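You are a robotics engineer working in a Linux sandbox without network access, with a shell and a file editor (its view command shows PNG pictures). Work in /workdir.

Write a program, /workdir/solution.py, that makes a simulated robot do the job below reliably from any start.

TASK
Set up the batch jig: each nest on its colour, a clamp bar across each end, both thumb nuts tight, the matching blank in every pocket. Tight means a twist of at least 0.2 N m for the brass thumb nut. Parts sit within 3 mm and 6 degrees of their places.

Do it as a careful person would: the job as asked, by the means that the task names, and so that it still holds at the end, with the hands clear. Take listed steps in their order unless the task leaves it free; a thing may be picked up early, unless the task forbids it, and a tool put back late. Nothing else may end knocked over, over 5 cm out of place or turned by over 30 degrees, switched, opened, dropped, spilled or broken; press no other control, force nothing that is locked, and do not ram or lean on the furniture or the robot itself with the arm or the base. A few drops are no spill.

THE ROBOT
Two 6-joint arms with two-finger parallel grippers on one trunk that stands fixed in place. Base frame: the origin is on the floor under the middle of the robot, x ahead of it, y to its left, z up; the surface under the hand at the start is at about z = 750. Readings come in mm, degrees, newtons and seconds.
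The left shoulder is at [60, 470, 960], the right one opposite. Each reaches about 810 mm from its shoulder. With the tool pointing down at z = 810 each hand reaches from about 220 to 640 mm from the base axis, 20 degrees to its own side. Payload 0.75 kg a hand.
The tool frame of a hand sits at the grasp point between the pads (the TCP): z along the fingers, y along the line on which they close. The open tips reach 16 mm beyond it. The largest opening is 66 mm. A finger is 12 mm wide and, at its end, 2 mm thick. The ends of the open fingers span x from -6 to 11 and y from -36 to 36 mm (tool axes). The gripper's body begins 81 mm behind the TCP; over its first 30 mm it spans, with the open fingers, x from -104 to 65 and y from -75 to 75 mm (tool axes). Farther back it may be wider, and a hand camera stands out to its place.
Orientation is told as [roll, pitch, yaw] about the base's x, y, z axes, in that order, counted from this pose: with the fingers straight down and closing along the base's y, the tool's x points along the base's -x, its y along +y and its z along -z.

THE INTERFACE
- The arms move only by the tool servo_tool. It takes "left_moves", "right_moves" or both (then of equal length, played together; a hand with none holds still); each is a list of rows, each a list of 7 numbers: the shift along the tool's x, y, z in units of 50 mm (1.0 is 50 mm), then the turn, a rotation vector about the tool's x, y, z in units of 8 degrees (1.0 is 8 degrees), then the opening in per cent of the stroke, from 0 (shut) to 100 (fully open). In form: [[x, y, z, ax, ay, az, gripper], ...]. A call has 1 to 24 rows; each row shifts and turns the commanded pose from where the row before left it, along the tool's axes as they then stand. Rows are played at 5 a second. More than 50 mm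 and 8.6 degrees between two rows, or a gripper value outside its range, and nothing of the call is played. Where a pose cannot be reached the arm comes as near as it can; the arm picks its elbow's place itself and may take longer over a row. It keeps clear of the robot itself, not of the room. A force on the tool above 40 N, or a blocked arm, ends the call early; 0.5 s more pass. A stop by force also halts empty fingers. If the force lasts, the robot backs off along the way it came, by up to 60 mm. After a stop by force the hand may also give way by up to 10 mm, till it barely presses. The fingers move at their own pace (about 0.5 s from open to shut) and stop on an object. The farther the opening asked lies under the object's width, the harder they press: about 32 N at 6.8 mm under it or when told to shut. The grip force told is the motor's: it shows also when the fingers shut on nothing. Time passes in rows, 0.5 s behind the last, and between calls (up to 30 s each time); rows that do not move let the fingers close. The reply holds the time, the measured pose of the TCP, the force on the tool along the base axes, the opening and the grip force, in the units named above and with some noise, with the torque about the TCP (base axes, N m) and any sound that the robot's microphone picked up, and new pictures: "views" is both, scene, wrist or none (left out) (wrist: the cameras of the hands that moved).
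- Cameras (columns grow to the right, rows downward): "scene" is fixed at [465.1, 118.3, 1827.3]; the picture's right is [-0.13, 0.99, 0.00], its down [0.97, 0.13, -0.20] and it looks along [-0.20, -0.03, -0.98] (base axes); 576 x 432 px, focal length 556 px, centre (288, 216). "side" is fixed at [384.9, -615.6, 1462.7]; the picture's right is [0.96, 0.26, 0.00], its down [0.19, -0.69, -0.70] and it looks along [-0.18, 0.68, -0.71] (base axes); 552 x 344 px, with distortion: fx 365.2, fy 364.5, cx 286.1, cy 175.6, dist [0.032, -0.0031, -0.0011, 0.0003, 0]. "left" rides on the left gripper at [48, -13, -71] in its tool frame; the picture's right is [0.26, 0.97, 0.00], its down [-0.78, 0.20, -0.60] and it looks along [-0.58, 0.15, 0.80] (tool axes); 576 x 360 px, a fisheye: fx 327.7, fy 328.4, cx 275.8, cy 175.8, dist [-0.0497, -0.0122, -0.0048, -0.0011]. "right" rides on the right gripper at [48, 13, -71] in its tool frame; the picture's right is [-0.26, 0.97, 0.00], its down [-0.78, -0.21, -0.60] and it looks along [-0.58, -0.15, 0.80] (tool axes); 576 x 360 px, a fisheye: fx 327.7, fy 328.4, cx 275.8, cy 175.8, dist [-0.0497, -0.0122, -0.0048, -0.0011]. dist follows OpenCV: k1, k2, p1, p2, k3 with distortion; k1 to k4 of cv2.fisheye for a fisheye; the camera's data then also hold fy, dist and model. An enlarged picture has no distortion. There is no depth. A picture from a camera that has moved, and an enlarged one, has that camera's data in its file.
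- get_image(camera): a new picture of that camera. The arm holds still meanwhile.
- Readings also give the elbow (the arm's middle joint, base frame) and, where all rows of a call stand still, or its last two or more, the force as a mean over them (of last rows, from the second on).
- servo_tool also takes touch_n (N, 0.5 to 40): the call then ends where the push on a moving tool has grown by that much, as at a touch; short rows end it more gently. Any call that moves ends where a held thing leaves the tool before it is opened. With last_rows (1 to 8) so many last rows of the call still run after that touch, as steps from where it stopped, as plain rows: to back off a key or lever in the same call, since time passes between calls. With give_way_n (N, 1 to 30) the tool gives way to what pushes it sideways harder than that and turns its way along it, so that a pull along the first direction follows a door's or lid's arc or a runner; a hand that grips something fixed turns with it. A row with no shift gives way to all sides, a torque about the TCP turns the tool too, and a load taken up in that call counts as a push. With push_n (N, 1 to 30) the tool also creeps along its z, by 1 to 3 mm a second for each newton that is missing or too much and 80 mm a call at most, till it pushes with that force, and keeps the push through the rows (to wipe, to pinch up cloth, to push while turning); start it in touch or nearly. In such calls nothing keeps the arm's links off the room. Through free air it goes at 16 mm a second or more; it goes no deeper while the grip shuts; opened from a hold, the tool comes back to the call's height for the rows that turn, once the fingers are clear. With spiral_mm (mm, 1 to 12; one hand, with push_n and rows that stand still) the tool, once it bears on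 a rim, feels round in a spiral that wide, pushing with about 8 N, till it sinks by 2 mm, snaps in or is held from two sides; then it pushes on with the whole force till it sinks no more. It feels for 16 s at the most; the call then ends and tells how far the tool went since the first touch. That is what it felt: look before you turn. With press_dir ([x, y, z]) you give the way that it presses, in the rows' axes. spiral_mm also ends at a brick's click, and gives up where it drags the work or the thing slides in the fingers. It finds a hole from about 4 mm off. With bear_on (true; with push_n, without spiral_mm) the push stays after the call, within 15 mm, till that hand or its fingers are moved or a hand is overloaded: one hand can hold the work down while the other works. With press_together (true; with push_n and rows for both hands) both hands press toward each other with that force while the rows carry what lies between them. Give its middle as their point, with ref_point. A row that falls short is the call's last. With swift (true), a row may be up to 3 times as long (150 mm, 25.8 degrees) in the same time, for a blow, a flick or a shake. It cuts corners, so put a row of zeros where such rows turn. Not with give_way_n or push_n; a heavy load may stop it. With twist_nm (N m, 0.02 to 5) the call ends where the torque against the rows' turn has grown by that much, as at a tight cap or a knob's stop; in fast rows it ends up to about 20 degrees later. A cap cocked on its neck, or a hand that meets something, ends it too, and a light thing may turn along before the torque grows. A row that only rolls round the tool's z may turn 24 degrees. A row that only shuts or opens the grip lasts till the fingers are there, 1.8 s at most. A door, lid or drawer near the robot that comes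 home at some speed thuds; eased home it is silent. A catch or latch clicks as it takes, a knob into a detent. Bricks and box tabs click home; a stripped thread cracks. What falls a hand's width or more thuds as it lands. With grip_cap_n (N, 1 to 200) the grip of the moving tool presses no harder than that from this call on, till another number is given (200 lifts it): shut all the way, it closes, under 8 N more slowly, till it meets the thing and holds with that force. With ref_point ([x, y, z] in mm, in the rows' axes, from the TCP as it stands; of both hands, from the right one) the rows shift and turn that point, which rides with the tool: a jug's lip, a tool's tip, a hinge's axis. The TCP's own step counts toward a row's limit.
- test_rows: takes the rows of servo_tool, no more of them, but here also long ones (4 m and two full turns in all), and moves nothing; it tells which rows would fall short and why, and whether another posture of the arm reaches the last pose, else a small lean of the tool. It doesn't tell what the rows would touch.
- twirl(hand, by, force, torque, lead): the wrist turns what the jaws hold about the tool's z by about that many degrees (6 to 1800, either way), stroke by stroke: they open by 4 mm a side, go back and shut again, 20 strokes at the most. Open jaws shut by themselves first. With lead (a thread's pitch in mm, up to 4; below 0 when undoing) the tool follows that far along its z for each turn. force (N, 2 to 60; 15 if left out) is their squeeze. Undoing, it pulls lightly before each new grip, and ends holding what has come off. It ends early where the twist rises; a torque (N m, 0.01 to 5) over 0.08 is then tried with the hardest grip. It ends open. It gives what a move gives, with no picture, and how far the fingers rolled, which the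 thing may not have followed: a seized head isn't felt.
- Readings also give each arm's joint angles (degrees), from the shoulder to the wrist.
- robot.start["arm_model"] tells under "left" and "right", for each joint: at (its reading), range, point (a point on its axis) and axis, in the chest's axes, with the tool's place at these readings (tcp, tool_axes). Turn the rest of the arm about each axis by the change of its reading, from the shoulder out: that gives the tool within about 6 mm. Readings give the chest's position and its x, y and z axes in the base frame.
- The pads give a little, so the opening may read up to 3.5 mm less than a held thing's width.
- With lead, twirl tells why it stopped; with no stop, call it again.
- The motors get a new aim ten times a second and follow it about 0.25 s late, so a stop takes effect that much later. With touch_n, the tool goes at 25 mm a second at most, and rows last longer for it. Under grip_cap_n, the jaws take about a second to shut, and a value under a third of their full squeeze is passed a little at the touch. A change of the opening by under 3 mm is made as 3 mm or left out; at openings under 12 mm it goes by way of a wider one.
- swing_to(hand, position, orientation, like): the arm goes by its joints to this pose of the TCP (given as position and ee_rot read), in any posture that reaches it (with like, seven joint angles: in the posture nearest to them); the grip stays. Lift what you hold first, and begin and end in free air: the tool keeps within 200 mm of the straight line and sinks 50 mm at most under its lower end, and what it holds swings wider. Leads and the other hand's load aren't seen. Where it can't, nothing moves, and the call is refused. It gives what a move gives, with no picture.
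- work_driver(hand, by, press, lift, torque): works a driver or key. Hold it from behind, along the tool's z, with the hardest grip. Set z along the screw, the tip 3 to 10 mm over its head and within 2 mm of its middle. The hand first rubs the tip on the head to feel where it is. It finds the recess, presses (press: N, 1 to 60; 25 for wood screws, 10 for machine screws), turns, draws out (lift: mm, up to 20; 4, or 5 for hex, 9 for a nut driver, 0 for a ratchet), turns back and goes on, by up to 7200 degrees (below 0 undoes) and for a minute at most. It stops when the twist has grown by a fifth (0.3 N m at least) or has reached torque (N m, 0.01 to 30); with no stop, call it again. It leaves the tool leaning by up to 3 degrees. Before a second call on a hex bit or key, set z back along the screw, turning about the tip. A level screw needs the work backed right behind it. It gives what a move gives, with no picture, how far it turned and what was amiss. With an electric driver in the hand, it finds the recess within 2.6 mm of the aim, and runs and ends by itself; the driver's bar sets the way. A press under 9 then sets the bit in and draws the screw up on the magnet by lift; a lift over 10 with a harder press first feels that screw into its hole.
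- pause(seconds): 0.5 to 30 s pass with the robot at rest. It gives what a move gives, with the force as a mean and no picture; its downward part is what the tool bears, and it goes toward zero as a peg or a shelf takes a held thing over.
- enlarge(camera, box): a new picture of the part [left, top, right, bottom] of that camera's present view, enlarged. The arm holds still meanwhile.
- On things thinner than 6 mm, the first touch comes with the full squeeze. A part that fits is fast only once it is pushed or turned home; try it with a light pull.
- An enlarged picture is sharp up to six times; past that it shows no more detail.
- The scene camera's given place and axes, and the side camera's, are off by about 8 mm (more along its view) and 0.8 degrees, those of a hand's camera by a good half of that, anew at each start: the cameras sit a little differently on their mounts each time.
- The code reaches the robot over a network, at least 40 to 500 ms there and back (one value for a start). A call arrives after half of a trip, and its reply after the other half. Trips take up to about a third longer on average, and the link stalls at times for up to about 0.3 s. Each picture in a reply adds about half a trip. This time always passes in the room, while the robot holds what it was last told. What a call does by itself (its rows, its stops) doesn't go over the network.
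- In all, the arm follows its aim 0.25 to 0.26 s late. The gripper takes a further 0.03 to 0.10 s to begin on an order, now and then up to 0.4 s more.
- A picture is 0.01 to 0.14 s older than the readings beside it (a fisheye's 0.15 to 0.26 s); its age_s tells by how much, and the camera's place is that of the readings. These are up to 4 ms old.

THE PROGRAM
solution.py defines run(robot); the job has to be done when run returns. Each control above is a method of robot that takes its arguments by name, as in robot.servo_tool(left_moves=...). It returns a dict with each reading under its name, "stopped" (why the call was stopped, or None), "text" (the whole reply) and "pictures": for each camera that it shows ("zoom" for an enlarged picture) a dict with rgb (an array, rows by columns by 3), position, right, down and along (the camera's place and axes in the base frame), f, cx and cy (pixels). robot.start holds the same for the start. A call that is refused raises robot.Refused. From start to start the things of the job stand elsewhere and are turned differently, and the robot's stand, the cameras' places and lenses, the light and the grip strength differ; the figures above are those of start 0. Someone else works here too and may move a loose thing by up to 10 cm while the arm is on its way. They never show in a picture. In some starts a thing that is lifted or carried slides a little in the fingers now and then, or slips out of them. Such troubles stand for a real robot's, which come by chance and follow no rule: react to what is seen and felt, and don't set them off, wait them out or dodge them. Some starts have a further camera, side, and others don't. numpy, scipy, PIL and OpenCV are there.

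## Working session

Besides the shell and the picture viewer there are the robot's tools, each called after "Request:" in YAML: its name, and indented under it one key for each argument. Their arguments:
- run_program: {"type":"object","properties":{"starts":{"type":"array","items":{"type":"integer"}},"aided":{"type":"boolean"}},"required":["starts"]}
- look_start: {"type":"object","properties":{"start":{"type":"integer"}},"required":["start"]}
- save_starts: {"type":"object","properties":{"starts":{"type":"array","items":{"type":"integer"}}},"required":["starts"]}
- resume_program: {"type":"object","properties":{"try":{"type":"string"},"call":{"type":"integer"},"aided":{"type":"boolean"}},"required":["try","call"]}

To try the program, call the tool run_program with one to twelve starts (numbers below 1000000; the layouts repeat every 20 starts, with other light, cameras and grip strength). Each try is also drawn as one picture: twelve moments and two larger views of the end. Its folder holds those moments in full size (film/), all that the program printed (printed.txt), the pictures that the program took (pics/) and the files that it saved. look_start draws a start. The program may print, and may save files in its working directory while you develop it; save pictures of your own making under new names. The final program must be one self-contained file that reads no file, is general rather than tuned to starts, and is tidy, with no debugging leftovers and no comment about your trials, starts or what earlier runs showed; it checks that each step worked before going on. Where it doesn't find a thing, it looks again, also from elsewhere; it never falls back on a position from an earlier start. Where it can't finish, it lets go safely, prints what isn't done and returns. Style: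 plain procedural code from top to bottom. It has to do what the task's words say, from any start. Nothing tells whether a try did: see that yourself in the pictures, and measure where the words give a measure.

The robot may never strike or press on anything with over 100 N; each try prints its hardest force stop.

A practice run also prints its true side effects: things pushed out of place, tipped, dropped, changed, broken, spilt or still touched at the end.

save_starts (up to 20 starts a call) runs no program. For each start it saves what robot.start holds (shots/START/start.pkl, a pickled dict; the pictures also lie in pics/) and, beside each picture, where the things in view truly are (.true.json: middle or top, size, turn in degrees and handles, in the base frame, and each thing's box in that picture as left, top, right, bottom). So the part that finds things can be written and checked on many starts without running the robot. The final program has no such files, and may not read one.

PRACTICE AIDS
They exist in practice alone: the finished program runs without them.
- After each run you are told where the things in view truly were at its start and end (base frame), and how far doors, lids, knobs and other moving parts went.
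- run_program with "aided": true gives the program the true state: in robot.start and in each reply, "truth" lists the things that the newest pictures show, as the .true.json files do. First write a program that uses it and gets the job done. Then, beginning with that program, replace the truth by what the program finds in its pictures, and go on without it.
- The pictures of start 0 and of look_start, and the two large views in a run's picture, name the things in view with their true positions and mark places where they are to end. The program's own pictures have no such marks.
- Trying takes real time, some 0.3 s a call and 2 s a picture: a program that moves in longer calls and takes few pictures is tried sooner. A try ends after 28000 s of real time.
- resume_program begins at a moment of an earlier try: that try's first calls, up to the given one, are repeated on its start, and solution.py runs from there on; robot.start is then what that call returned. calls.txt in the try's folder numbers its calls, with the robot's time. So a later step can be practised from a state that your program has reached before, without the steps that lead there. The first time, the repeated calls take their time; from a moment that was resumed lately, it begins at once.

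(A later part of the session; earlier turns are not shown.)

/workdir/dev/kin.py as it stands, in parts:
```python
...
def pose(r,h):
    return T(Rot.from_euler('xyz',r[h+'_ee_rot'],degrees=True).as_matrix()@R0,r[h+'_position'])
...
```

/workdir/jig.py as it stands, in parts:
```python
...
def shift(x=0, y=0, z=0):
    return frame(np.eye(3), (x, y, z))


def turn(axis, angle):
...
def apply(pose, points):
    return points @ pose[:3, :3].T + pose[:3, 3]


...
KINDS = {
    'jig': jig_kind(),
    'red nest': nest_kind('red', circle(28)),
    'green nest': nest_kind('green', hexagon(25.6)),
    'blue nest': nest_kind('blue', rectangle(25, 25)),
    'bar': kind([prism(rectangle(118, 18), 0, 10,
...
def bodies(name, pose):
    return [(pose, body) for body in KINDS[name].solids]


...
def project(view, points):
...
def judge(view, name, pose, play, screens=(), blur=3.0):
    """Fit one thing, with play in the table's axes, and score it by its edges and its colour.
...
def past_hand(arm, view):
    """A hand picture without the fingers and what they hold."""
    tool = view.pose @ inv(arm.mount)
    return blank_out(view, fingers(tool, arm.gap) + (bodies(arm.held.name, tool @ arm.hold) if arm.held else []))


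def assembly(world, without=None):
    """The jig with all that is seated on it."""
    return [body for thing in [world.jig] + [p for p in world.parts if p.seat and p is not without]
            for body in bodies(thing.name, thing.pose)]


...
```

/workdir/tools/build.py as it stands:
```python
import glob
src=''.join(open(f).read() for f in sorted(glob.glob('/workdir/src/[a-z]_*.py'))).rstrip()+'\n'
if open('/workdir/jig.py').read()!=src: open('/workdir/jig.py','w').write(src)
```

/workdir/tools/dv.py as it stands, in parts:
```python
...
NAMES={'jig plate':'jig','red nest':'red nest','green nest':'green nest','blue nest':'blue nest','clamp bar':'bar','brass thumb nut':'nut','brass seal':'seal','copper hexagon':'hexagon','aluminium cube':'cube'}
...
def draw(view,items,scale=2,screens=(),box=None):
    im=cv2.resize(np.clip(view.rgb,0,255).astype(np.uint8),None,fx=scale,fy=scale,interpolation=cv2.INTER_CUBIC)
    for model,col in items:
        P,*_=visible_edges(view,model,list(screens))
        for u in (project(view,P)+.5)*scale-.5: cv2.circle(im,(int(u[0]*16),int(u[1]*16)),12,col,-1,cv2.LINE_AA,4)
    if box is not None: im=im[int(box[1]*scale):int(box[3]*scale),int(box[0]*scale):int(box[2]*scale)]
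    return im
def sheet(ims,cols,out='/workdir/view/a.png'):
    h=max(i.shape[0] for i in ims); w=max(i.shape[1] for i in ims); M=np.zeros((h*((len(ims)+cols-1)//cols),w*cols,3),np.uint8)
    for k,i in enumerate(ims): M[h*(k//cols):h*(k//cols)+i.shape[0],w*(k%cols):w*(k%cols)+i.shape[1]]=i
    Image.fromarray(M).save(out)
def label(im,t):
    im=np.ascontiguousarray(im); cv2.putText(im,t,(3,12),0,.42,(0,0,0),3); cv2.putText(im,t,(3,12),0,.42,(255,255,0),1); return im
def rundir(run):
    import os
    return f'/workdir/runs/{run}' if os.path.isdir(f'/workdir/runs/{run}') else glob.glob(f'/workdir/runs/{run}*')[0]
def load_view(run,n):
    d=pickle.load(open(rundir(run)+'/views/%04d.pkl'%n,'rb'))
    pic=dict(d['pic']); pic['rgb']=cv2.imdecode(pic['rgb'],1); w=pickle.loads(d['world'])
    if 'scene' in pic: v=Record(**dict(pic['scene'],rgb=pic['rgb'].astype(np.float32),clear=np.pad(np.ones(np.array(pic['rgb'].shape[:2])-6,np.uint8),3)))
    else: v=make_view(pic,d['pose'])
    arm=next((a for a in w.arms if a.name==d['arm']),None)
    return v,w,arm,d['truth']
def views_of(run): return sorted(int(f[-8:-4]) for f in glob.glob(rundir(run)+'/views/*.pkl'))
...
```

```bash
cd /workdir; for s in 13 12; do echo == $s; grep "PRINT\|DROPPED\|plan ->\|seat_sighting.*IN\|locate ->" runs/039_start$s/log.txt | grep -v "score 0.[0-3]" | cut -c1-150 | awk '{k=$0; sub(/^ *[0-9]+ +[0-9.]+/,"",k); if(k!=p) print; p=k}' | head -90; done
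```

```text
== 13
  71   95.0 plan -> green nest SEAT [ 0. 45.] cost 0.33 | ('left', 0, 0) q [ 41.  58.  49.   2.  74. -49.] 
  76  101.6   locate -> True [447.4 236.9 750.7] h2.0 t0.4 true [442.0, 251.0] z750.0 yaw 2.0 tilt 0 
  89  117.0   DROPPED green nest [-22.1  53.8  80.2] h17.2 t0.6
  89  117.0 PRINT Looking again: DROP
 115  148.5 plan -> green nest STAGE [413.7 233.9 750. ] h0.0 t0.0 cost 1.09 | ('left', 0, 0) q [ 31.  32. 104.   2.  44.  32.] 
 120  157.3   locate -> True [500.7  98.2 779.9] h108.2 t8.1 true [496.0, 112.0] z764.0 yaw -72.0 tilt 9 
 140  178.1 plan -> green nest SEAT [ 0. 45.] cost 0.63 | ('left', -8, 0) q [ 38.  52.  61.   9.  62. 125.] 
 144  181.6   locate -> True [414.2 234.2 750.2] h-0.3 t0.4 true [409.0, 248.0] z750.0 yaw 180.0 tilt 0 
 155  193.8   DROPPED green nest [-81.6  20.4  81.1] h135.4 t0.2
 155  193.8 PRINT Looking again: DROP
 181  225.6 plan -> green nest STAGE [413.7 233.9 750. ] h0.0 t0.0 cost 1.04 | ('left', -8, 0) q [29. 36. 97.  7. 55. 26.] 
 187  234.7   locate -> True [433.9 119.2 774.5] h40.0 t11.4 true [464.0, 162.0] z764.0 yaw -140.0 tilt 11 
 205  252.0 plan -> red nest SEAT [  0. -45.] cost 0.56 | ('left', 0, 0) q [ 47.  43.  78.   2.  59. 137.] 
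 209  255.1   locate -> True [411.5 309.1 749.8] h-0.0 t0.6 true [405.0, 323.0] z750.0 yaw 0.0 tilt 0 
 220  267.5   DROPPED red nest [-86.7 -56.1  79.9] h140.8 t0.2
 220  267.5 PRINT Looking again: DROP
 246  302.3 plan -> red nest STAGE [413.7 317.9 750. ] h-15.0 t0.0 cost 0.58 | ('left', -8, 0) q [ 20.  31. 107.   3.  51.   5.] (0 calls 1.8s)
 251  310.7   locate -> True [399.  160.6 763.6] h-128.9 t0.5 true [394.0, 174.0] z764.0 yaw 51.0 tilt 0 
 271  332.7 plan -> red nest SEAT [  0. -45.] cost 0.36 | ('left', -8, 0) q [ 45.  40.  85.   9.  50. 131.] 
 275  335.4   locate -> True [413.4 317.4 749.8] h-15.2 t0.6 true [407.0, 331.0] z750.0 yaw 165.0 tilt 0 
 284  346.2   DROPPED red nest [-71.7 -24.8  82.2] h144.3 t0.3
 284  346.2 PRINT Looking again: DROP
 314  387.3 plan -> red nest STAGE [413.7 317.9 750. ] h-15.0 t0.0 cost 0.34 | ('left', 0, 0) q [ 21.  27. 114.   2.  40.   6.] (0 calls 1.8s)
 320  396.8   locate -> True [391.7 111.3 775.9] h-124.5 t13.8 true [412.0, 161.0] z764.0 yaw -124.0 tilt 14 
 338  417.4 plan -> red nest SEAT [  0. -45.] cost 0.68 | ('left', 0, 0) q [ 47.  43.  79.   2.  59. 137.] 
 342  420.3   locate -> True [413.6 318.  750.2] h-14.9 t0.5 true [362.0, 343.0] z750.0 yaw -15.0 tilt 0 
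 371  448.3   seat_sighting -> red nest score 0.56 share 0.64 lie [-0.94  0.99  0.    0.31  0.88  0.  ] IN true [396.0, 43.0] z764.0 yaw 90.0 tilt 0 
 371  448.3 plan -> green nest SEAT [ 0. 45.] cost 0.33 | ('left', 0, 0) q [ 41.  58.  49.   1.  73. -49.] 
 376  453.7   locate -> True [461.4 232.1 750.7] h-0.2 t0.3 true [456.0, 246.0] z750.0 yaw 180.0 tilt 0 
 450  513.4 PRINT Looking again: the green nest does not go into its place
 484  549.3 plan -> green nest SEAT [ 0. 45.] cost 0.34 | ('left', 8, 0) q [ 39.  53.  60.   9.  63. -54.] 
 489  556.3   locate -> True [415.5 268.9 750.7] h29.3 t0.3 true [410.0, 282.0] z750.0 yaw 30.0 tilt 0 
 523  588.4   seat_sighting -> green nest score 0.89 share 0.91 lie [-1.2  -0.17  1.94  0.23  0.19  0.31] IN true [485.0, 90.0] z764.0 yaw -90.0 tilt 
 523  588.4 plan -> blue nest SEAT [0. 0.] cost 0.02 | ('left', 0, 0) q [ 44.  49.  65.   2.  67. -46.] 
 527  592.6   locate -> True [432.7 394.3 750.1] h-8.1 t0.5 true [426.0, 408.0] z750.0 yaw -8.0 tilt 0 
 540  607.3   DROPPED blue nest [-132.6   14.3   83.5] h34.2 t0.2
 540  607.3 PRINT Looking again: DROP
 566  636.4 plan -> blue nest STAGE [413.7 293.9 750. ] h15.0 t0.0 cost 0.85 | ('left', 0, 0) q [ 24.  28. 112.   2.  41.  39.] (0 calls 2.4s)
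 572  646.1   locate -> True [459.4 198.2 769.2] h-50.8 t12.3 true [454.0, 213.0] z750.0 yaw -51.0 tilt 12 
 587  663.4 plan -> blue nest SEAT [0. 0.] cost 0.26 | ('left', -8, 0) q [ 46.  54.  55.  -4.  77. -42.] 
 591  666.8   locate -> True [415.4 294.6 750.3] h15.5 t0.5 true [409.0, 308.0] z750.0 yaw 16.0 tilt 0 
 600  679.0   DROPPED blue nest [-26.2  -6.7  84.2] h11.4 t0.2
 600  679.0 PRINT Looking again: DROP
 628  710.1 plan -> blue nest STAGE [413.7 269.9 750. ] h30.0 t0.0 cost 1.95 | ('left', 0, 0) q [ 27.  29. 109.   2.  42.  57.] (0 calls 2.6s)
 634  720.4   locate -> True [442.8 103.9 780.5] h-80.9 t26.9 true [436.0, 117.0] z764.0 yaw -80.0 tilt 29 
 652  740.3 plan -> blue nest SEAT [0. 0.] cost 0.59 | ('left', 8, 0) q [ 42.  45.  73.   9.  57. -51.] 
 656  745.9   locate -> True [414.8 269.2 749.8] h-150.4 t0.3 true [409.0, 282.0] z750.0 yaw 30.0 tilt 0 
 680  768.1 PRINT Looking again: the blue nest does not sit in its place
 706  798.8 plan -> blue nest STAGE [413.7 257.9 750. ] h15.0 t0.0 cost 0.31 | ('left', 0, 0) q [ 29.  30. 108.   2.  43.  44.] (0 calls 2.4s)
 711  808.3   locate -> True [444.4  76.6 778.5] h-90.1 t8.4 true [440.0, 89.0] z764.0 yaw 90.0 tilt 8 
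 730  828.4 plan -> blue nest SEAT [0. 0.] cost 1.09 | ('left', 0, -24) q [ 42.  45.  72.   2.  63. -47.] 
 734  831.2   locate -> True [416.5 258.9 750. ] h15.3 t0.5 true [411.0, 272.0] z750.0 yaw -164.0 tilt 0 
 760  855.9   seat_sighting -> blue nest score 0.93 share 0.94 lie [ 0.22 -0.22 -0.62 -0.06 -0.15 -0.45] IN true [440.0, 90.0] z764.0 yaw 90.0 tilt 0 
 760  855.9 plan -> bar SEAT [84.  0.] cost 0.96 | ('right', 8, -22) q [54. 58. 47. -3. 70. 57.] 
 767  864.6   locate -> True [ 459.1 -257.2  748. ] h2.4 t1.4 true [457.0, -242.0] z750.0 yaw 3.0 tilt 0 
 778  876.8   DROPPED bar [143.8  -6.7  81.1] h90.0 t0.2
 778  876.8 PRINT Looking again: DROP
 799  896.0 plan -> bar SEAT [84.  0.] cost 1.43 | ('right', 8, -22) q [54. 58. 46. -3. 70. 57.] 
 803  901.1   locate -> False [ 378.1 -401.3  750.4] h97.3 t0.3 true [378.0, -387.0] z750.0 yaw -82.0 tilt 0 
 803  901.1 plan -> bar SEAT [84.  0.] cost 1.20 | ('right', -8, -22) q [  55.   57.   48.   -3.   69. -122.] 
 807  904.7   locate -> True [ 378.2 -400.4  749.3] h97.4 t0.2 true [378.0, -387.0] z750.0 yaw -82.0 tilt 0 
 818  918.7   DROPPED bar [75.5 -4.5 80.8] h-94.0 t0.3
 818  918.7 PRINT Looking again: DROP
 844  947.8 plan -> bar STAGE [377.7 245.9 750. ] h45.0 t0.0 cost 1.33 | ('left', 0, -22) q [ 36.  27. 115.   2.  39.  81.] (0 calls 2.1s)
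 849  957.0   locate -> True [439.7  20.6 772.9] h-2.1 t1.6 true [436.0, 34.0] z774.0 yaw -2.0 tilt 180 
 864  971.9 plan -> bar STAGE [ 437.7 -150.1  750. ] h75.0 t0.0 cost 0.68 | ('right', 0, 0) q [ 41.  44.  80.   4.  56. -34.] (0 calls 2.0s)
 871  982.3   locate -> True [445.4 -65.5 766.4] h142.7 t17.8 true [444.0, -50.0] z750.0 yaw -37.0 tilt 18 
 887  998.3 plan -> bar SEAT [84.  0.] cost 1.20 | ('left', 8, -22) q [54. 57. 50. -5. 69. 56.] 
 894 1006.9   locate -> True [378.  246.  749.2] h45.8 t0.9 true [372.0, 259.0] z750.0 yaw 46.0 tilt 180 
 925 1034.6   seat_sighting -> bar score 0.79 share 0.80 lie [ 1.59  0.33 -1.21  0.09  0.37  0.02] IN true [440.0, 6.0] z774.0 yaw 0.0 tilt 180 
 925 1034.6 plan -> bar STAGE [ 425.7 -102.1  750. ] h-45.0 t0.0 cost 6.87 | ('right', -8, -22) q [39. 48. 71. 13. 61. 80.] (0 calls 3.0s)
 932 1047.0   locate -> True [ 437.  -150.1  749.1] h74.8 t0.3 true [434.0, -136.0] z750.0 yaw -105.0 tilt 0 
 946 1062.5 plan -> bar SEAT [-84.   0.] cost 4.13 | ('left', 16, -40) q [ 46.  28. 107. -20.  35.  62.] (0 calls 2.9s)
 953 1074.0   locate -> False [ 437.9 -112.4  750.6] h-47.8 t0.7 true [422.0, -88.0] z750.0 yaw 136.0 tilt 17 
 953 1074.0 plan -> bar STAGE [353.7 269.9 750. ] h90.0 t0.0 cost 5.50 | ('left', 23, -40) q [ 46.  34. 103. -16.  62. 147.] (0 calls 2.9s)
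 957 1080.0   locate -> True [ 441.3 -115.   748.3] h-48.2 t0.7 true [422.0, -88.0] z750.0 yaw 136.0 tilt 17 
 966 1088.5 PRINT Looking again: the fingers missed the bar
 993 1114.8 plan -> bar STAGE [ 437.  -150.1  750. ] h74.8 t0.0 cost 0.54 | ('right', 0, 0) q [ 41.  44.  80.   4.  56. -34.] (0 calls 2.0s)
 997 1121.6 PRINT Looking again: the bar is not where it was
1026 1152.0 plan -> bar SEAT [-84.   0.] cost 4.81 | ('left', 16, -40) q [ 45.  29. 106. -18.  36.  60.] (0 calls 2.9s)
1031 1163.3   locate -> False [ 440.7 -113.8  749.2] h-46.6 t0.4 true [426.0, -86.0] z750.0 yaw 133.0 tilt 18 
1031 1163.3 plan -> bar STAGE [413.7 -66.1 750. ] h0.0 t0.0 cost 7.12 | ('right', 16, 0) q [ 54.  46.  78. -14.  48.  65.] (0 calls 3.0s)
1038 1175.5   locate -> False [ 452.3 -126.9  752. ] h131.7 t2.3 true [426.0, -86.0] z750.0 yaw 133.0 tilt 18 
1038 1175.5 plan -> bar STAGE [377.7 245.9 750. ] h45.0 t0.0 cost 6.11 | ('left', 40, 0) q [ 54.  34. 114. -50.  54. 138.] (0 calls 3.0s)
1045 1187.4   locate -> False [ 442.1 -109.7  748.7] h-51.2 t2.2 true [426.0, -86.0] z750.0 yaw 133.0 tilt 18 
1045 1187.4 plan -> bar STAGE [401.7 269.9 750. ] h-105.0 t0.0 cost 5.81 | ('left', 29, -22) q [  10.   30.  115.   44.   46. -128.] (0 calls 3.0s)
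1049 1193.6   locate -> False [ 433.7 -106.9  747.6] h-46.3 t0.9 true [426.0, -86.0] z750.0 yaw 133.0 tilt 18 
1049 1193.6 PRINT Looking again: no bar can be found and brought to its place
1070 1216.5 plan -> bar SEAT [-84.   0.] cost 2.89 | ('left', 23, -22) q [  31.   57.   53.   13.   91. -151.] 
1075 1224.9   locate -> False [ 436.4 -113.6  751. ] h-43.5 t1.7 true [426.0, -86.0] z750.0 yaw 133.0 tilt 18 
== 12
  67   80.5 plan -> green nest SEAT [ 0. 45.] cost 0.45 | ('left', -8, 0) q [ 50.  38.  90.  -8.  59. -35.] 
  72   93.8   locate -> True [325.8 317.  751. ] h-0.1 t0.5 true [320.0, 312.0] z750.0 yaw 0.0 tilt 0 
  84  107.0   DROPPED green nest [-60.7  22.1  81.3] h30.9 t0.4
  84  107.0 PRINT Looking again: DROP
 165  231.5 plan -> green nest STAGE [325.8 317.  750. ] h-0.1 t0.0 cost 1.95 | ('left', -8, 0) q [ 29.  23. 124.   3.  41.  24.] 
 171  242.0   locate -> False [342.7 215.7 783.4] h-60.6 t20.0 true [340.0, 211.0] z760.0 yaw -60.0 tilt 21 
 171  242.0 plan -> green nest STAGE [325.8 317.  750. ] h-0.1 t0.0 cost 2.68 | ('left', -8, -24) q [ 27.  25. 119.   3.  44.  23.] 
 178  248.7   locate -> True [342.7 215.9 783.8] h-60.4 t19.8 true [340.0, 211.0] z760.0 yaw -60.0 tilt 21 
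 193  263.9 plan -> green nest SEAT [ 0. 45.] cost 1.01 | ('left', -8, 0) q [ 45.  31. 104.   6.  41. 130.] 
 197  267.3   locate -> True [326.2 318.2 750.8] h-0.3 t0.4 true [320.0, 313.0] z750.0 yaw 0.0 tilt 0 
 208  280.1   DROPPED green nest [-4.1 33.1 81.5] h162.8 t0.4
 208  280.1 PRINT Looking again: DROP
 226  303.4 plan -> green nest STAGE [325.8 317.  750. ] h-0.1 t0.0 cost 1.57 | ('left', -8, 0) q [ 29.  23. 124.   3.  41.  24.] 
 230  310.1   locate -> False [380.  151.4 777.4] h68.6 t38.9 true [373.0, 148.0] z764.0 yaw 69.0 tilt 141 
 230  310.1 plan -> red nest SEAT [  0. -45.] cost 0.67 | ('left', -8, 0) q [ 60.  31. 104.  -7.  53. -25.] (0 calls 2.9s)
 235  318.1   locate -> True [326.2 379.8 750.3] h-2.6 t0.8 true [320.0, 375.0] z750.0 yaw -2.0 tilt 0 
 248  332.3   DROPPED red nest [-69.5 -20.   82.5] h28.8 t0.8
 248  332.3 PRINT Looking again: DROP
 343  486.1 plan -> red nest STAGE [305.7 364.6 750. ] h-15.0 t0.0 cost 3.89 | ('left', -8, -24) q [ 24.  21. 127.  -1.  41.   7.] (0 calls 1.6s)
 350  498.2   locate -> True [292.7 218.7 776.1] h-72.8 t35.9 true [291.0, 214.0] z764.0 yaw -73.0 tilt 37 
 365  512.6 plan -> red nest SEAT [  0. -45.] cost 0.57 | ('left', -8, 0) q [ 60.  31. 104.  -7.  53. -25.] 
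 369  516.0   locate -> True [305.8 364.  750.2] h-15.2 t0.7 true [299.0, 359.0] z750.0 yaw -15.0 tilt 0 
 381  529.4   DROPPED red nest [-12.9 -47.6  81.3] h13.3 t0.4
 381  529.4 PRINT Looking again: DROP
 403  558.8 plan -> red nest STAGE [305.7 328.6 750. ] h0.0 t0.0 cost 0.29 | ('left', -8, 0) q [ 29.  20. 129.   4.  39.  24.] (0 calls 1.6s)
 407  565.8   locate -> True [256.3 165.4 763.3] h-61.6 t1.1 true [252.0, 160.0] z764.0 yaw -61.0 tilt 0 
 425  583.8 plan -> green nest STAGE [305.7 388.6 750. ] h0.0 t0.0 cost 4.44 | ('left', -8, 0) q [ 18.  18. 134.   2.  37.  15.] 
 430  590.1   locate -> True [397.4 192.4 767.6] h-111.8 t27.3 true [373.0, 148.0] z764.0 yaw 68.0 tilt 141 
 444  606.0 plan -> green nest SEAT [ 0. 45.] cost 1.24 | ('left', 0, 0) q [ 47.  33.  98.  -2.  49. 139.] 
 448  609.2   locate -> True [304.2 388.1 751.3] h0.1 t0.2 true [345.0, 383.0] z750.0 yaw -180.0 tilt 180 
 474  633.5   seat_sighting -> green nest score 0.85 share 0.87 lie [ 0.89 -1.6   0.42  0.4  -0.29  0.  ] IN  
 474  633.5 plan -> hexagon STAGE [ 389.7 -223.4  750. ] h30.0 t0.0 cost 0.00 | ('right', 0, 0) q [ 37.  30. 106.  -2.  44.   5.] 
 481  643.4   locate -> True [296.1  -2.6 750.5] h54.5 t0.1  
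 496  657.9 plan -> cube STAGE [ 377.7 -307.4  750. ] h135.0 t0.0 cost 0.34 | ('right', 8, 0) q [  24.   24.  118.    9.   41. -122.] 
 500  662.7   locate -> True [227.8 -45.6 749.4] h150.5 t0.3  
 513  676.3 plan -> cube STAGE [ 269.7 -199.4  750. ] h45.0 t0.0 cost 0.12 | ('right', 0, 0) q [ 53.  21. 123.  -2.  36.   6.] 
 517  682.1   locate -> True [348.9 -31.2 750.4] h18.7 t0.6  
 534  697.7 plan -> cube STAGE [ 317.7 -271.4  750. ] h45.0 t0.0 cost 0.14 | ('right', -8, 0) q [ 39.  23. 120.  -3.  45.  -7.] 
 538  703.0   locate -> True [396.1 -16.8 750.4] h-9.1 t0.4  
 558  721.6 plan -> hexagon STAGE [ 293.7 -307.4  750. ] h30.0 t0.0 cost 0.13 | ('right', -8, 0) q [ 35.  18. 129.  -1.  40.   2.] 
 562  726.1 PRINT Looking again: the hexagon is not where it was
 580  747.5 plan -> red nest SEAT [  0. -45.] cost 0.57 | ('left', -8, 0) q [ 60.  31. 104.  -7.  53. -25.] 
 585  757.8   locate -> True [306.4 328.9 750.4] h0.1 t0.8  
 618  787.2   seat_sighting -> red nest score 0.89 share 0.91 lie [-0.62 -0.17  1.83  0.13  0.4   0.13] IN true [268.0, 146.0] z764.0 yaw -88.0 tilt 0
 618  787.2 plan -> blue nest SEAT [0. 0.] cost 0.16 | ('left', -8, 0) q [ 55.  33.  98.  -8.  57. -30.] 
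 623  792.4   locate -> True [327.2 451.9 750.9] h3.4 t0.7 true [320.0, 447.0] z750.0 yaw 4.0 tilt 0 
 634  806.0   DROPPED blue nest [-14.3  -7.4  85.2] h0.4 t0.3
 634  806.0 PRINT Looking again: DROP
 674  866.5     seat_sighting -> blue nest score 0.42 share 0.48 lie [-1.53  0.    1.76  1.19  0.32 -0.11] IN true [302.0, 162.0] z764.0 yaw -88.0 til
 731  961.8 PRINT Looking again: no blue nest can be found and brought to its place
 824 1113.6 plan -> blue nest STAGE [305.7 376.6 750. ] h0.0 t0.0 cost 0.56 | ('left', -16, 0) q [ 19.  22. 127.   5.  47.  13.] (0 calls 2.3s)
 830 1125.8 PRINT Looking again: the blue nest is not where it was
 861 1167.1 plan -> blue nest STAGE [305.7 328.6 750. ] h-15.0 t0.0 cost 0.49 | ('left', -8, 0) q [ 30.  21. 128.   1.  40.  13.] (0 calls 2.0s)
 865 1174.7 PRINT Looking again: the blue nest is not where it was
 900 1223.5 plan -> blue nest STAGE [305.7 400.6 750. ] h15.0 t0.0 cost 0.87 | ('left', -8, 0) q [ 15.  17. 136.   4.  35.  24.] (0 calls 2.6s)
 904 1232.2 PRINT Looking again: the blue nest is not where it was
 927 1264.4     seat_sighting -> blue nest score 0.46 share 0.52 lie [ 0.38  1.79 -2.93  2.26  1.67 -0.47] IN true [302.0, 162.0] z764.0 yaw -88.0 til
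 996 1378.5 plan -> bar SEAT [84.  0.] cost 0.94 | ('right', 0, -22) q [67. 61. 41. -2. 77. 63.] 
1000 1385.8   locate -> True [ 361.6 -179.8  750.9] h2.8 t0.6 true [358.0, -184.0] z750.0 yaw 3.0 tilt 0 
1009 1396.4   DROPPED bar [91.6 -6.2 78.6] h92.7 t0.5
1009 1396.4 PRINT Looking again: DROP
1027 1416.1 plan -> bar SEAT [84.  0.] cost 1.57 | ('left', 0, -22) q [  56.   41.   82.   -2.   58. -122.] 
1032 1427.2   locate -> True [322.8  10.6 749.1] h1.9 t0.8 true [320.0, 6.0] z750.0 yaw 2.0 tilt 0 
1046 1445.3   DROPPED bar [81.2 15.6 77.4] h-107.3 t0.5
1046 1445.3 PRINT Looking again: DROP
1146 1598.4 plan -> bar STAGE [257.7 -31.4 750. ] h45.0 t0.0 cost 4.03 | ('right', -8, 0) q [65. 46. 78.  1. 64. 17.] (0 calls 3.7s)
1150 1608.9   locate -> True [ 358.5 -245.2  751.6] h-30.1 t0.2 true [355.0, -249.0] z750.0 yaw 150.0 tilt 0 
1168 1626.0 plan -> bar SEAT [-84.   0.] cost 1.27 | ('left', 0, -22) q [  42.   22.  118.   -2.   41. -136.] 
1175 1635.4   locate -> True [255.5 -31.  748.5] h-134.7 t0.4 true [253.0, -36.0] z750.0 yaw -135.0 tilt 0 
1185 1646.2   DROPPED bar [  2.8 -32.6  88.5] h-81.9 t1.0
1185 1646.2 PRINT Looking again: DROP
1305 1820.5 plan -> bar STAGE [293.7 -31.4 750. ] h-15.0 t0.0 cost 1.47 | ('right', 8, -22) q [ 69.  42.  85. -12.  52.  87.] (0 calls 2.1s)
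1309 1828.4   locate -> False [356.5  57.5 749.9] h118.6 t0.2 true [353.0, 46.0] z764.0 yaw 119.0 tilt 0 
1309 1828.4 plan -> bar SEAT [84.  0.] cost 4.41 | ('left', -8, -40) q [51. 46. 71.  5. 68. 50.] (0 calls 3.8s)
1317 1842.7 PRINT Looking again: the bar is not where it was
1408 1979.4 plan -> bar STAGE [293.7 -31.4 750. ] h-15.0 t0.0 cost 1.21 | ('right', 0, -22) q [65. 42. 84. -2. 54. 78.] (0 calls 2.1s)
1413 1988.1   locate -> False [353.7  60.8 750.7] h119.0 t0.1 true [353.0, 46.0] z764.0 yaw 119.0 tilt 0 
1413 1988.1 plan -> bar STAGE [365.7 -31.4 750. ] h-30.0 t0.0 cost 7.06 | ('right', 35, -40) q [ 73.  55.  65. -38.  72. 116.] (0 calls 3.3s)
1417 1995.0 PRINT Looking again: the bar is not where it was
1509 2124.1 plan -> bar STAGE [257.7 -43.4 750. ] h75.0 t0.0 cost 1.92 | ('right', -8, -22) q [ 67.  48.  73.  -3.  67. -10.] (0 calls 2.0s)
1513 2133.4   locate -> True [358.2  50.9 763.6] h-61.3 t1.9 true [353.0, 46.0] z764.0 yaw 119.0 tilt 0 
1531 2152.3 plan -> bar SEAT [-84.   0.] cost 1.97 | ('left', 16, -22) q [  36.   28.  107.    9.   59. -149.] 
1538 2161.3   locate -> True [255.3 -44.6 748.3] h-105.6 t0.3 true [253.0, -50.0] z750.0 yaw -105.0 tilt 0 
1549 2173.4   DROPPED bar [ 36.1 -30.3  79.9] h-66.7 t0.6
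1549 2173.4 PRINT Looking again: DROP
1654 2320.6 PRINT Looking again: no bar can be found and brought to its place
2097 2977.7 plan -> bar STAGE [257.7 -19.4 750. ] h-15.0 t0.0 cost 1.56 | ('left', -8, 0) q [66. 55. 58.  4. 72. 49.] (0 calls 1.9s)
2105 2990.4 PRINT Looking again: the bar is not where it was
2206 3133.6 PRINT Looking again: no bar can be found and brought to its place
2565 3630.8 plan -> bar SEAT [-84.   0.] cost 4.77 | ('left', -16, -22) q [ 56.  15. 132. -33.  28. -96.] (0 calls 2.6s)
```

```bash
cd /workdir; for s in 19; do echo == $s; grep "PRINT\|DROPPED\|plan ->\|seat_sighting.*IN\|locate ->" runs/039_start$s/log.txt | grep -v "score 0.[0-3]" | cut -c1-150 | awk '{k=$0; sub(/^ *[0-9]+ +[0-9.]+/,"",k); if(k!=p) print; p=k}' | head -50; done
python - <<'E'
import glob,re
rows=[]
for f in sorted(glob.glob('/workdir/runs/03[0-8]*/log.txt')):
    tp=None
    for l in open(f):
        m=re.match(r" *(\d+) +([\d.]+) +(.*)",l)
        if not m: continue
        t=float(m[2]); s=m[3]
        if s.startswith('pick ') and '->' not in s: name=s.split('[')[0][5:]
        if s.startswith('pick -> True'): tp=t
        if s.startswith('insert ') or s.startswith('put_down '): 
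            if '->' not in s: what=s.split()[0]
        if 'STOPPED' in s and 'held thing left' in s:
            print(f.split('/')[-2],name,what,'%.1f'%(t-tp) if tp else None,s[8:40])
E
```

```text
== 19
  64   92.3 plan -> green nest SEAT [ 0. 45.] cost 5.23 | ('left', 35, -24) q [ 36.  62.  48.  34.  52. -68.] 
  69  107.0   locate -> True [456.4 167.6 751.2] h-1.4 t0.1 true [462.0, 163.0] z750.0 yaw -1.0 tilt 0 
  80  121.9   DROPPED green nest [-17.5  32.2  78.2] h1.1 t0.3
  80  121.9 PRINT Looking again: DROP
  98  147.9 plan -> green nest STAGE [456.4 167.6 750. ] h-1.4 t0.0 cost 2.31 | ('left', -16, -24) q [33. 60. 50.  7. 82. 33.] (0 calls 1.6s)
 102  157.0   locate -> True [510.5  12.9 766.6] h92.2 t12.5 true [517.0, 9.0] z764.0 yaw -87.0 tilt 35 
 109  165.3 PRINT Looking again: the fingers missed the green nest
 212  327.4 plan -> green nest STAGE [456.4 167.6 750. ] h-1.4 t0.0 cost 2.54 | ('left', -16, -24) q [33. 60. 50.  7. 82. 33.] (0 calls 1.8s)
 217  338.8 PRINT Looking again: the green nest is not where it was
 326  527.4 plan -> green nest SEAT [ 0. 45.] cost 4.10 | ('right', 29, -24) q [ 35.  62.  44.  30.  59. -66.] (0 calls 3.5s)
 330  537.5   locate -> True [514.5  -8.2 762.3] h89.2 t1.0 true [514.0, 8.0] z764.0 yaw -88.0 tilt 90 
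 337  545.7 PRINT Looking again: the fingers missed the green nest
 447  732.4 plan -> green nest STAGE [446.3 165.7 750. ] h15.0 t0.0 cost 3.91 | ('left', 23, -24) q [ 50.  37.  97. -34.  39.  94.] (0 calls 1.7s)
 452  743.2   locate -> True [515.1  15.8 762.9] h-90.5 t3.1 true [518.0, 9.0] z764.0 yaw -88.0 tilt 90 
 459  751.4 PRINT Looking again: the fingers missed the green nest
 560  915.6 plan -> red nest SEAT [  0. -45.] cost 1.45 | ('left', -16, 0) q [ 48.  56.  54.  11.  56. 135.] 
 565  924.7   locate -> True [437.8 239.7 751.1] h3.5 t0.4 true [442.0, 235.0] z750.0 yaw 4.0 tilt 0 
 577  939.4   DROPPED red nest [-94.1 -52.6  81.2] h143.8 t0.6
 577  939.4 PRINT Looking again: DROP
 689 1120.0 plan -> red nest STAGE [434.3 237.7 750. ] h-15.0 t0.0 cost 1.30 | ('left', 0, -24) q [ 34.  33. 103.  -1.  42.  22.] (0 calls 2.2s)
 694 1131.0   locate -> False [427.9  89.7 775.3] h-127.8 t17.1 true [433.0, 88.0] z764.0 yaw 53.0 tilt 40 
 694 1131.0 plan -> red nest STAGE [422.3 201.7 750. ] h30.0 t0.0 cost 1.08 | ('left', 0, 0) q [37. 37. 94. -1. 47. 71.] (0 calls 2.1s)
 698 1136.9   locate -> False [428.8  90.4 777.8] h-127.8 t39.8 true [433.0, 88.0] z764.0 yaw 53.0 tilt 40 
 698 1136.9 PRINT Looking again: no red nest can be found and brought to its place
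 805 1315.3 plan -> red nest STAGE [434.3 201.7 750. ] h-165.0 t0.0 cost 5.62 | ('left', 0, -70) q [  31.   45.   78.   -1.   55. -131.] (0 calls 2.3s
 810 1326.8 PRINT Looking again: the red nest is not where it was
 909 1487.2 plan -> red nest STAGE [410.3 189.7 750. ] h60.0 t0.0 cost 1.63 | ('left', 8, -24) q [ 46.  39.  91. -11.  51. 115.] (0 calls 2.6s)
 914 1499.8   locate -> False [428.6  90.2 777.6] h-127.8 t39.4 true [433.0, 88.0] z764.0 yaw 53.0 tilt 40 
 914 1499.8 PRINT Looking again: no red nest can be found and brought to its place
1025 1691.2 plan -> red nest STAGE [434.3 201.7 750. ] h15.0 t0.0 cost 1.16 | ('left', 0, -24) q [39. 37. 95. -1. 46. 57.] (0 calls 2.1s)
1030 1702.3   locate -> False [422.8  86.6 749.2] h-127.7 t0.1 true [433.0, 88.0] z764.0 yaw 53.0 tilt 40 
1030 1702.3 plan -> green nest STAGE [410.3 189.7 750. ] h45.0 t0.0 cost 5.87 | ('left', 40, -45) q [ 62.  46.  88. -43.  65. 134.] (0 calls 3.7s)
1035 1711.6   locate -> False [540.6 -24.9 750. ] h-90.9 t0.0 true [528.0, 9.0] z764.0 yaw -88.0 tilt 90 
1035 1711.6 plan -> red nest STAGE [434.3 213.7 750. ] h0.0 t0.0 cost 6.52 | ('left', 0, -70) q [ 41.  30. 108.  -1.  40.  45.] (0 calls 4.2s)
1040 1721.4   locate -> False [415.3  75.6 751.3] h-127.6 t0.6 true [433.0, 88.0] z764.0 yaw 53.0 tilt 40 
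1040 1721.4 plan -> red nest STAGE [422.3 201.7 750. ] h-150.0 t0.0 cost 7.49 | ('left', 8, -70) q [  27.   44.   81.    7.   58. -124.] (0 calls 4.0s
1045 1732.6 PRINT Looking again: the red nest is not where it was
1166 1938.1 plan -> green nest STAGE [434.3 225.7 750. ] h0.0 t0.0 cost 3.70 | ('left', -29, -24) q [26. 59. 56. 12. 90. 27.] (0 calls 2.1s)
1171 1949.7   locate -> True [510.3 -29.7 791.3] h89.1 t8.1 true [512.0, 8.0] z764.0 yaw -90.0 tilt 138 
1178 1957.6 PRINT Looking again: the fingers missed the green nest
1289 2143.0 plan -> red nest STAGE [434.3 189.7 750. ] h0.0 t0.0 cost 3.71 | ('left', 0, 0) q [38. 40. 89. -1. 50. 41.] (0 calls 2.2s)
1295 2154.8   locate -> False [457.7 127.6 778.4] h-127.6 t39.8 true [433.0, 88.0] z764.0 yaw 53.0 tilt 40 
1295 2154.8 plan -> green nest STAGE [434.3 237.7 750. ] h-165.0 t0.0 cost 2.80 | ('left', -8, -24) q [  39.   31.  107.  -12.   36. -114.] (0 calls 6
1301 2169.3   locate -> False [515.5  13.  769.3] h99.6 t2.6 true [524.0, 8.0] z764.0 yaw -80.0 tilt 137 
1301 2169.3 plan -> green nest STAGE [434.3 237.7 750. ] h-165.0 t0.0 cost 2.48 | ('left', -16, 0) q [  40.   32.  108.  -25.   32. -103.] (0 calls 5.
1305 2179.1   locate -> True [516.3  12.  767.2] h99.1 t7.2 true [524.0, 8.0] z764.0 yaw -80.0 tilt 137 
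1310 2185.3 PRINT Looking again: the fingers missed the green nest
1417 2354.3 plan -> red nest STAGE [434.3 213.7 750. ] h0.0 t0.0 cost 6.56 | ('left', 8, -70) q [ 44.  28. 113. -11.  32.  56.] (0 calls 2.0s)
1422 2365.1   locate -> False [439.  105.  752.6] h-127.5 t0.4 true [433.0, 88.0] z764.0 yaw 53.0 tilt 40 
1422 2365.1 plan -> red nest SEAT [  0. -45.] cost 5.27 | ('left', -8, -45) q [ 47.  53.  60.   5.  60. 137.] (0 calls 2.1s)
032_start11 blue nest  insert 4.4 servo_tool stopped in row 15 (le
032_start11 bar  insert 37.1 swing_to stopped (right hand): t
032_start11 nut  put_down 1.4 servo_tool stopped in row 1 (rig
032_start11 seal  insert 3.3 servo_tool stopped in row 11 (ri
032_start16 red nest  insert 1.9 servo_tool stopped in row 7 (lef
034_start302 bar  insert 0.9 swing_to stopped (left hand): th
034_start302 cube  insert 1.8 swing_to stopped (left hand): th
034_start304 red nest  insert 0.5 servo_tool stopped in row 1 (lef
034_start304 nut  put_down 0.8 servo_tool stopped in row 1 (rig
034_start305 bar  put_down 28.4 swing_to stopped (left hand): th
034_start315 blue nest  insert 1.8 servo_tool stopped in row 6 (lef
034_start315 seal  insert 43.7 swing_to stopped (left hand): th
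035_start16 nut  insert 2.1 servo_tool stopped in row 5 (rig
035_start16 seal  put_down 4.2 servo_tool stopped in row 7 (rig
035_start16 cube  put_down 0.7 swing_to stopped (right hand): t
035_start6 seal  insert 1.0 servo_tool stopped in row 1 (lef
035_start9 seal  put_down 29.8 swing_to stopped (left hand): th
038_start400 seal  insert 3.7 servo_tool stopped in row 6 (lef
038_start400 cube  put_down 24.2 swing_to stopped (left hand): th
038_start400 cube  insert 1.3 servo_tool stopped in row 1 (lef
038_start412 hexagon  insert 72.6 swing_to stopped (right hand): t
038_start419 bar  insert 2.3 servo_tool stopped in row 6 (lef
```

```bash
cd /workdir/tools; cat > an88.py <<'E'
"""collect scene views with stray long parts"""
from dv import *
C=[];seen=set()
for run in sorted(glob.glob('/workdir/runs/039_*')):
    run=run.split('/')[-1]
    for n in views_of(run):
        d=pickle.load(open(rundir(run)+'/views/%04d.pkl'%n,'rb'))
        if d['arm'] is not None: continue
        jig=next((t for t in d['truth'] if t['name']=='jig plate'),None)
        for t in d['truth']:
            name=NAMES.get(t['name'])
            if name and KINDS[name].symmetry==180:
                z=t['centre'][2]; tl=min(t['tilt'],180-t['tilt'])
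                rel=apply(inv(shift(*jig['centre'][:2],0)@turn('z',jig['yaw'])),np.array(t['centre'],float))
                seated=(abs(z-769)<2 and abs(rel[0])<3) or (abs(z-779)<2 and abs(abs(rel[0])-84)<3 and abs(rel[1])<3)
                key=(run,name,tuple(np.round(np.array(t['centre'])/4)))
                if z>757 and not seated and key not in seen:
                    seen.add(key); C.append((run,n,name,t))
print(len(C)); pickle.dump(C,open('/workdir/view/strays_long.pkl','wb'))
ims=[]
for k,(run,n,name,t) in enumerate(C):
    v,w,arm,truth=load_view(run,n); u=project(v,w.jig.pose[None,:3,3])[0]; r=230
    a=np.pad(np.clip(v.rgb,0,255).astype(np.uint8),((r,r),(r,r),(0,0)))[int(u[1]):int(u[1])+2*r,int(u[0]):int(u[0])+2*r][50:-50]
    ims.append(label(cv2.resize(a,None,fx=.55,fy=.55,interpolation=cv2.INTER_AREA),'%d %s %s t%d'%(k,run[9:],name,t['tilt'])))
sheet(ims[:30],6); sheet(ims[30:],6,'/workdir/view/b.png'); print(C[0][3])
E
python an88.py
```

```text
44
{'name': 'green nest', 'centre': [340.0, 211.0, 788.0], 'size': [196.0, 41.0, 10.0], 'yaw': -60.0, 'tilt': 21, 'foot_top_z': [760.0, 815.0]}
```

View /workdir/view/a.png

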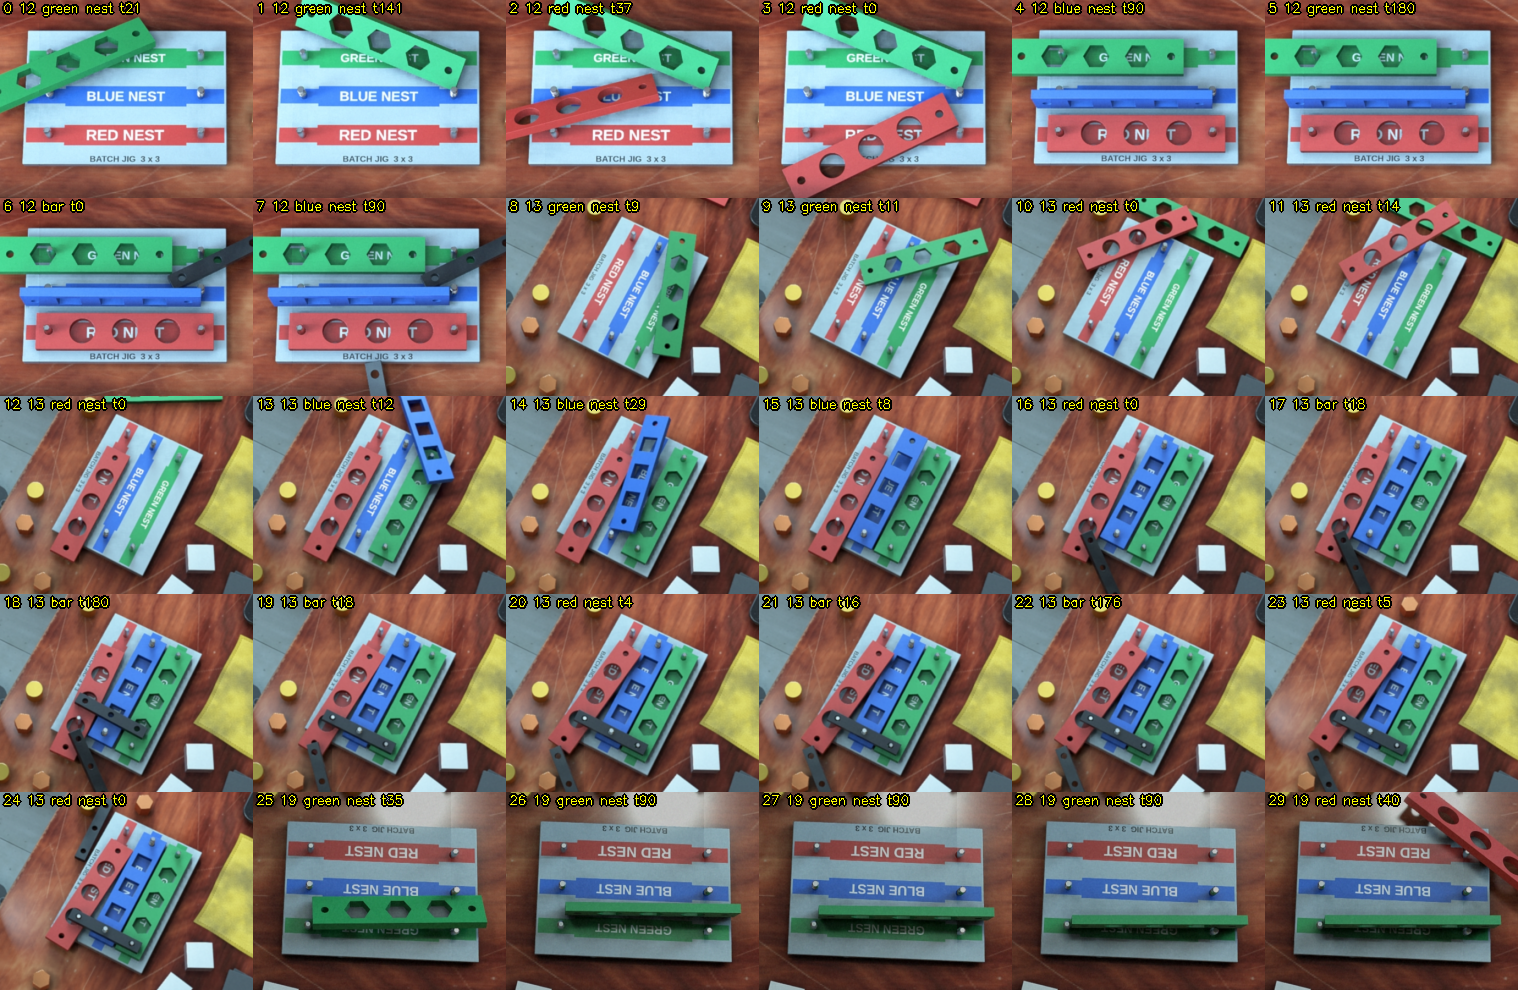

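View /workdir/view/b.png

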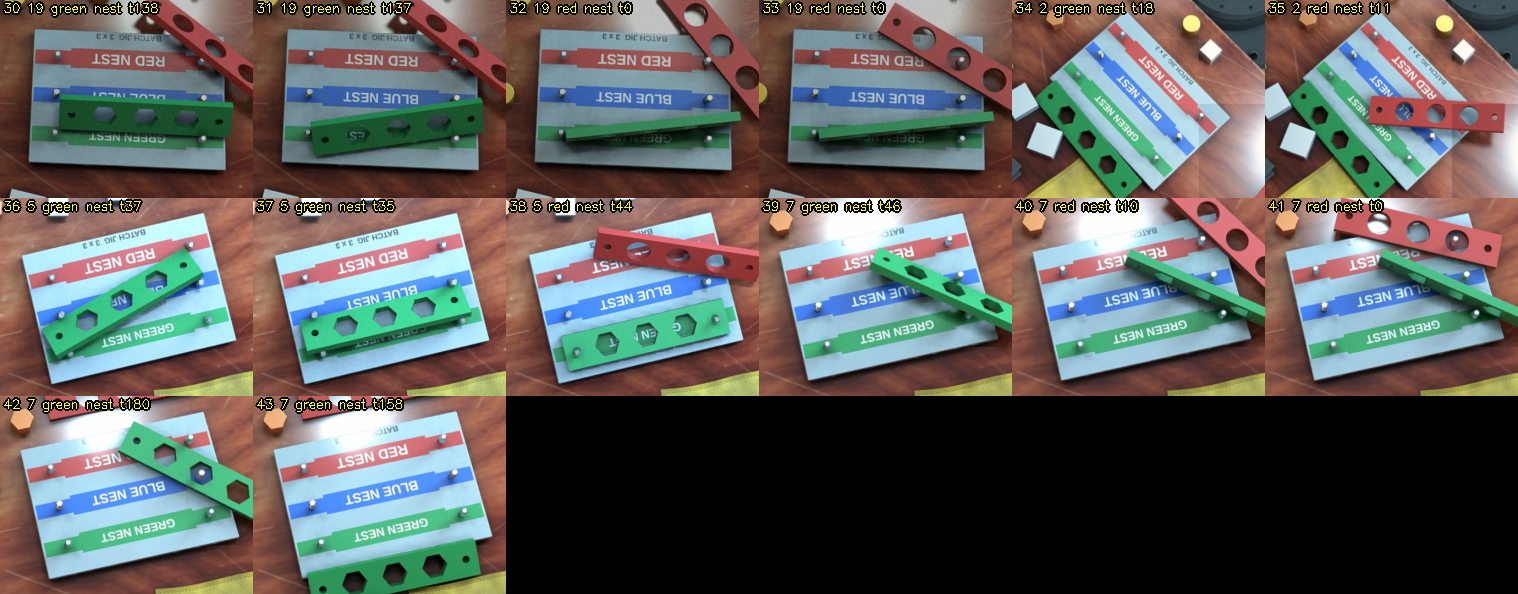

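```bash
cd /workdir/tools; cat > an89.py <<'E'
from dv import *
ims=[]
for run,n,name in (('039_start2',75,'green nest'),('039_start12',448,'green nest'),('039_start12',474,'green nest'),('039_start13',342,'red nest'),('039_start13',371,'red nest'),('039_start13',187,'green nest')):
    v,w,arm,truth=load_view(run,n); v=past_hand(arm,v); p=next(p for p in w.parts if p.name==name)
    R=[judge(v,name,p.pose@shift(x),(3,3,2,2,2,3),assembly(w) if n in(474,371,187) else ()) for x in (-94,-47,0,47,94)]
    print(run,n,[('%.2f %.2f %d'%(r.score,r.share,r.count)) for r in R])
    ims.append(label(draw(v,[(bodies(name,R[2].pose),(255,255,0))],1),'%s %d'%(run,n)))
sheet(ims,2)
E
python an89.py
```

```text
039_start2 75 ['0.22 0.49 57', '0.76 0.80 151', '0.84 0.86 247', '0.94 0.96 341', '0.54 0.64 424']
039_start12 448 ['0.55 0.58 72', '0.79 0.81 167', '0.84 0.86 262', '0.94 0.95 357', '0.53 0.63 445']
039_start12 474 ['0.61 0.65 94', '0.76 0.78 189', '0.85 0.87 272', '0.93 0.94 375', '0.53 0.63 445']
039_start13 342 ['0.66 0.69 104', '0.92 0.94 231', '0.47 0.59 358', '0.37 0.47 470', '0.17 0.28 541']
039_start13 371 ['0.69 0.73 101', '0.90 0.93 228', '0.56 0.64 341', '0.36 0.48 464', '0.20 0.31 539']
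039_start13 187 ['0.59 0.62 80', '0.76 0.78 176', '0.81 0.83 271', '0.92 0.94 366', '0.53 0.62 424']
```

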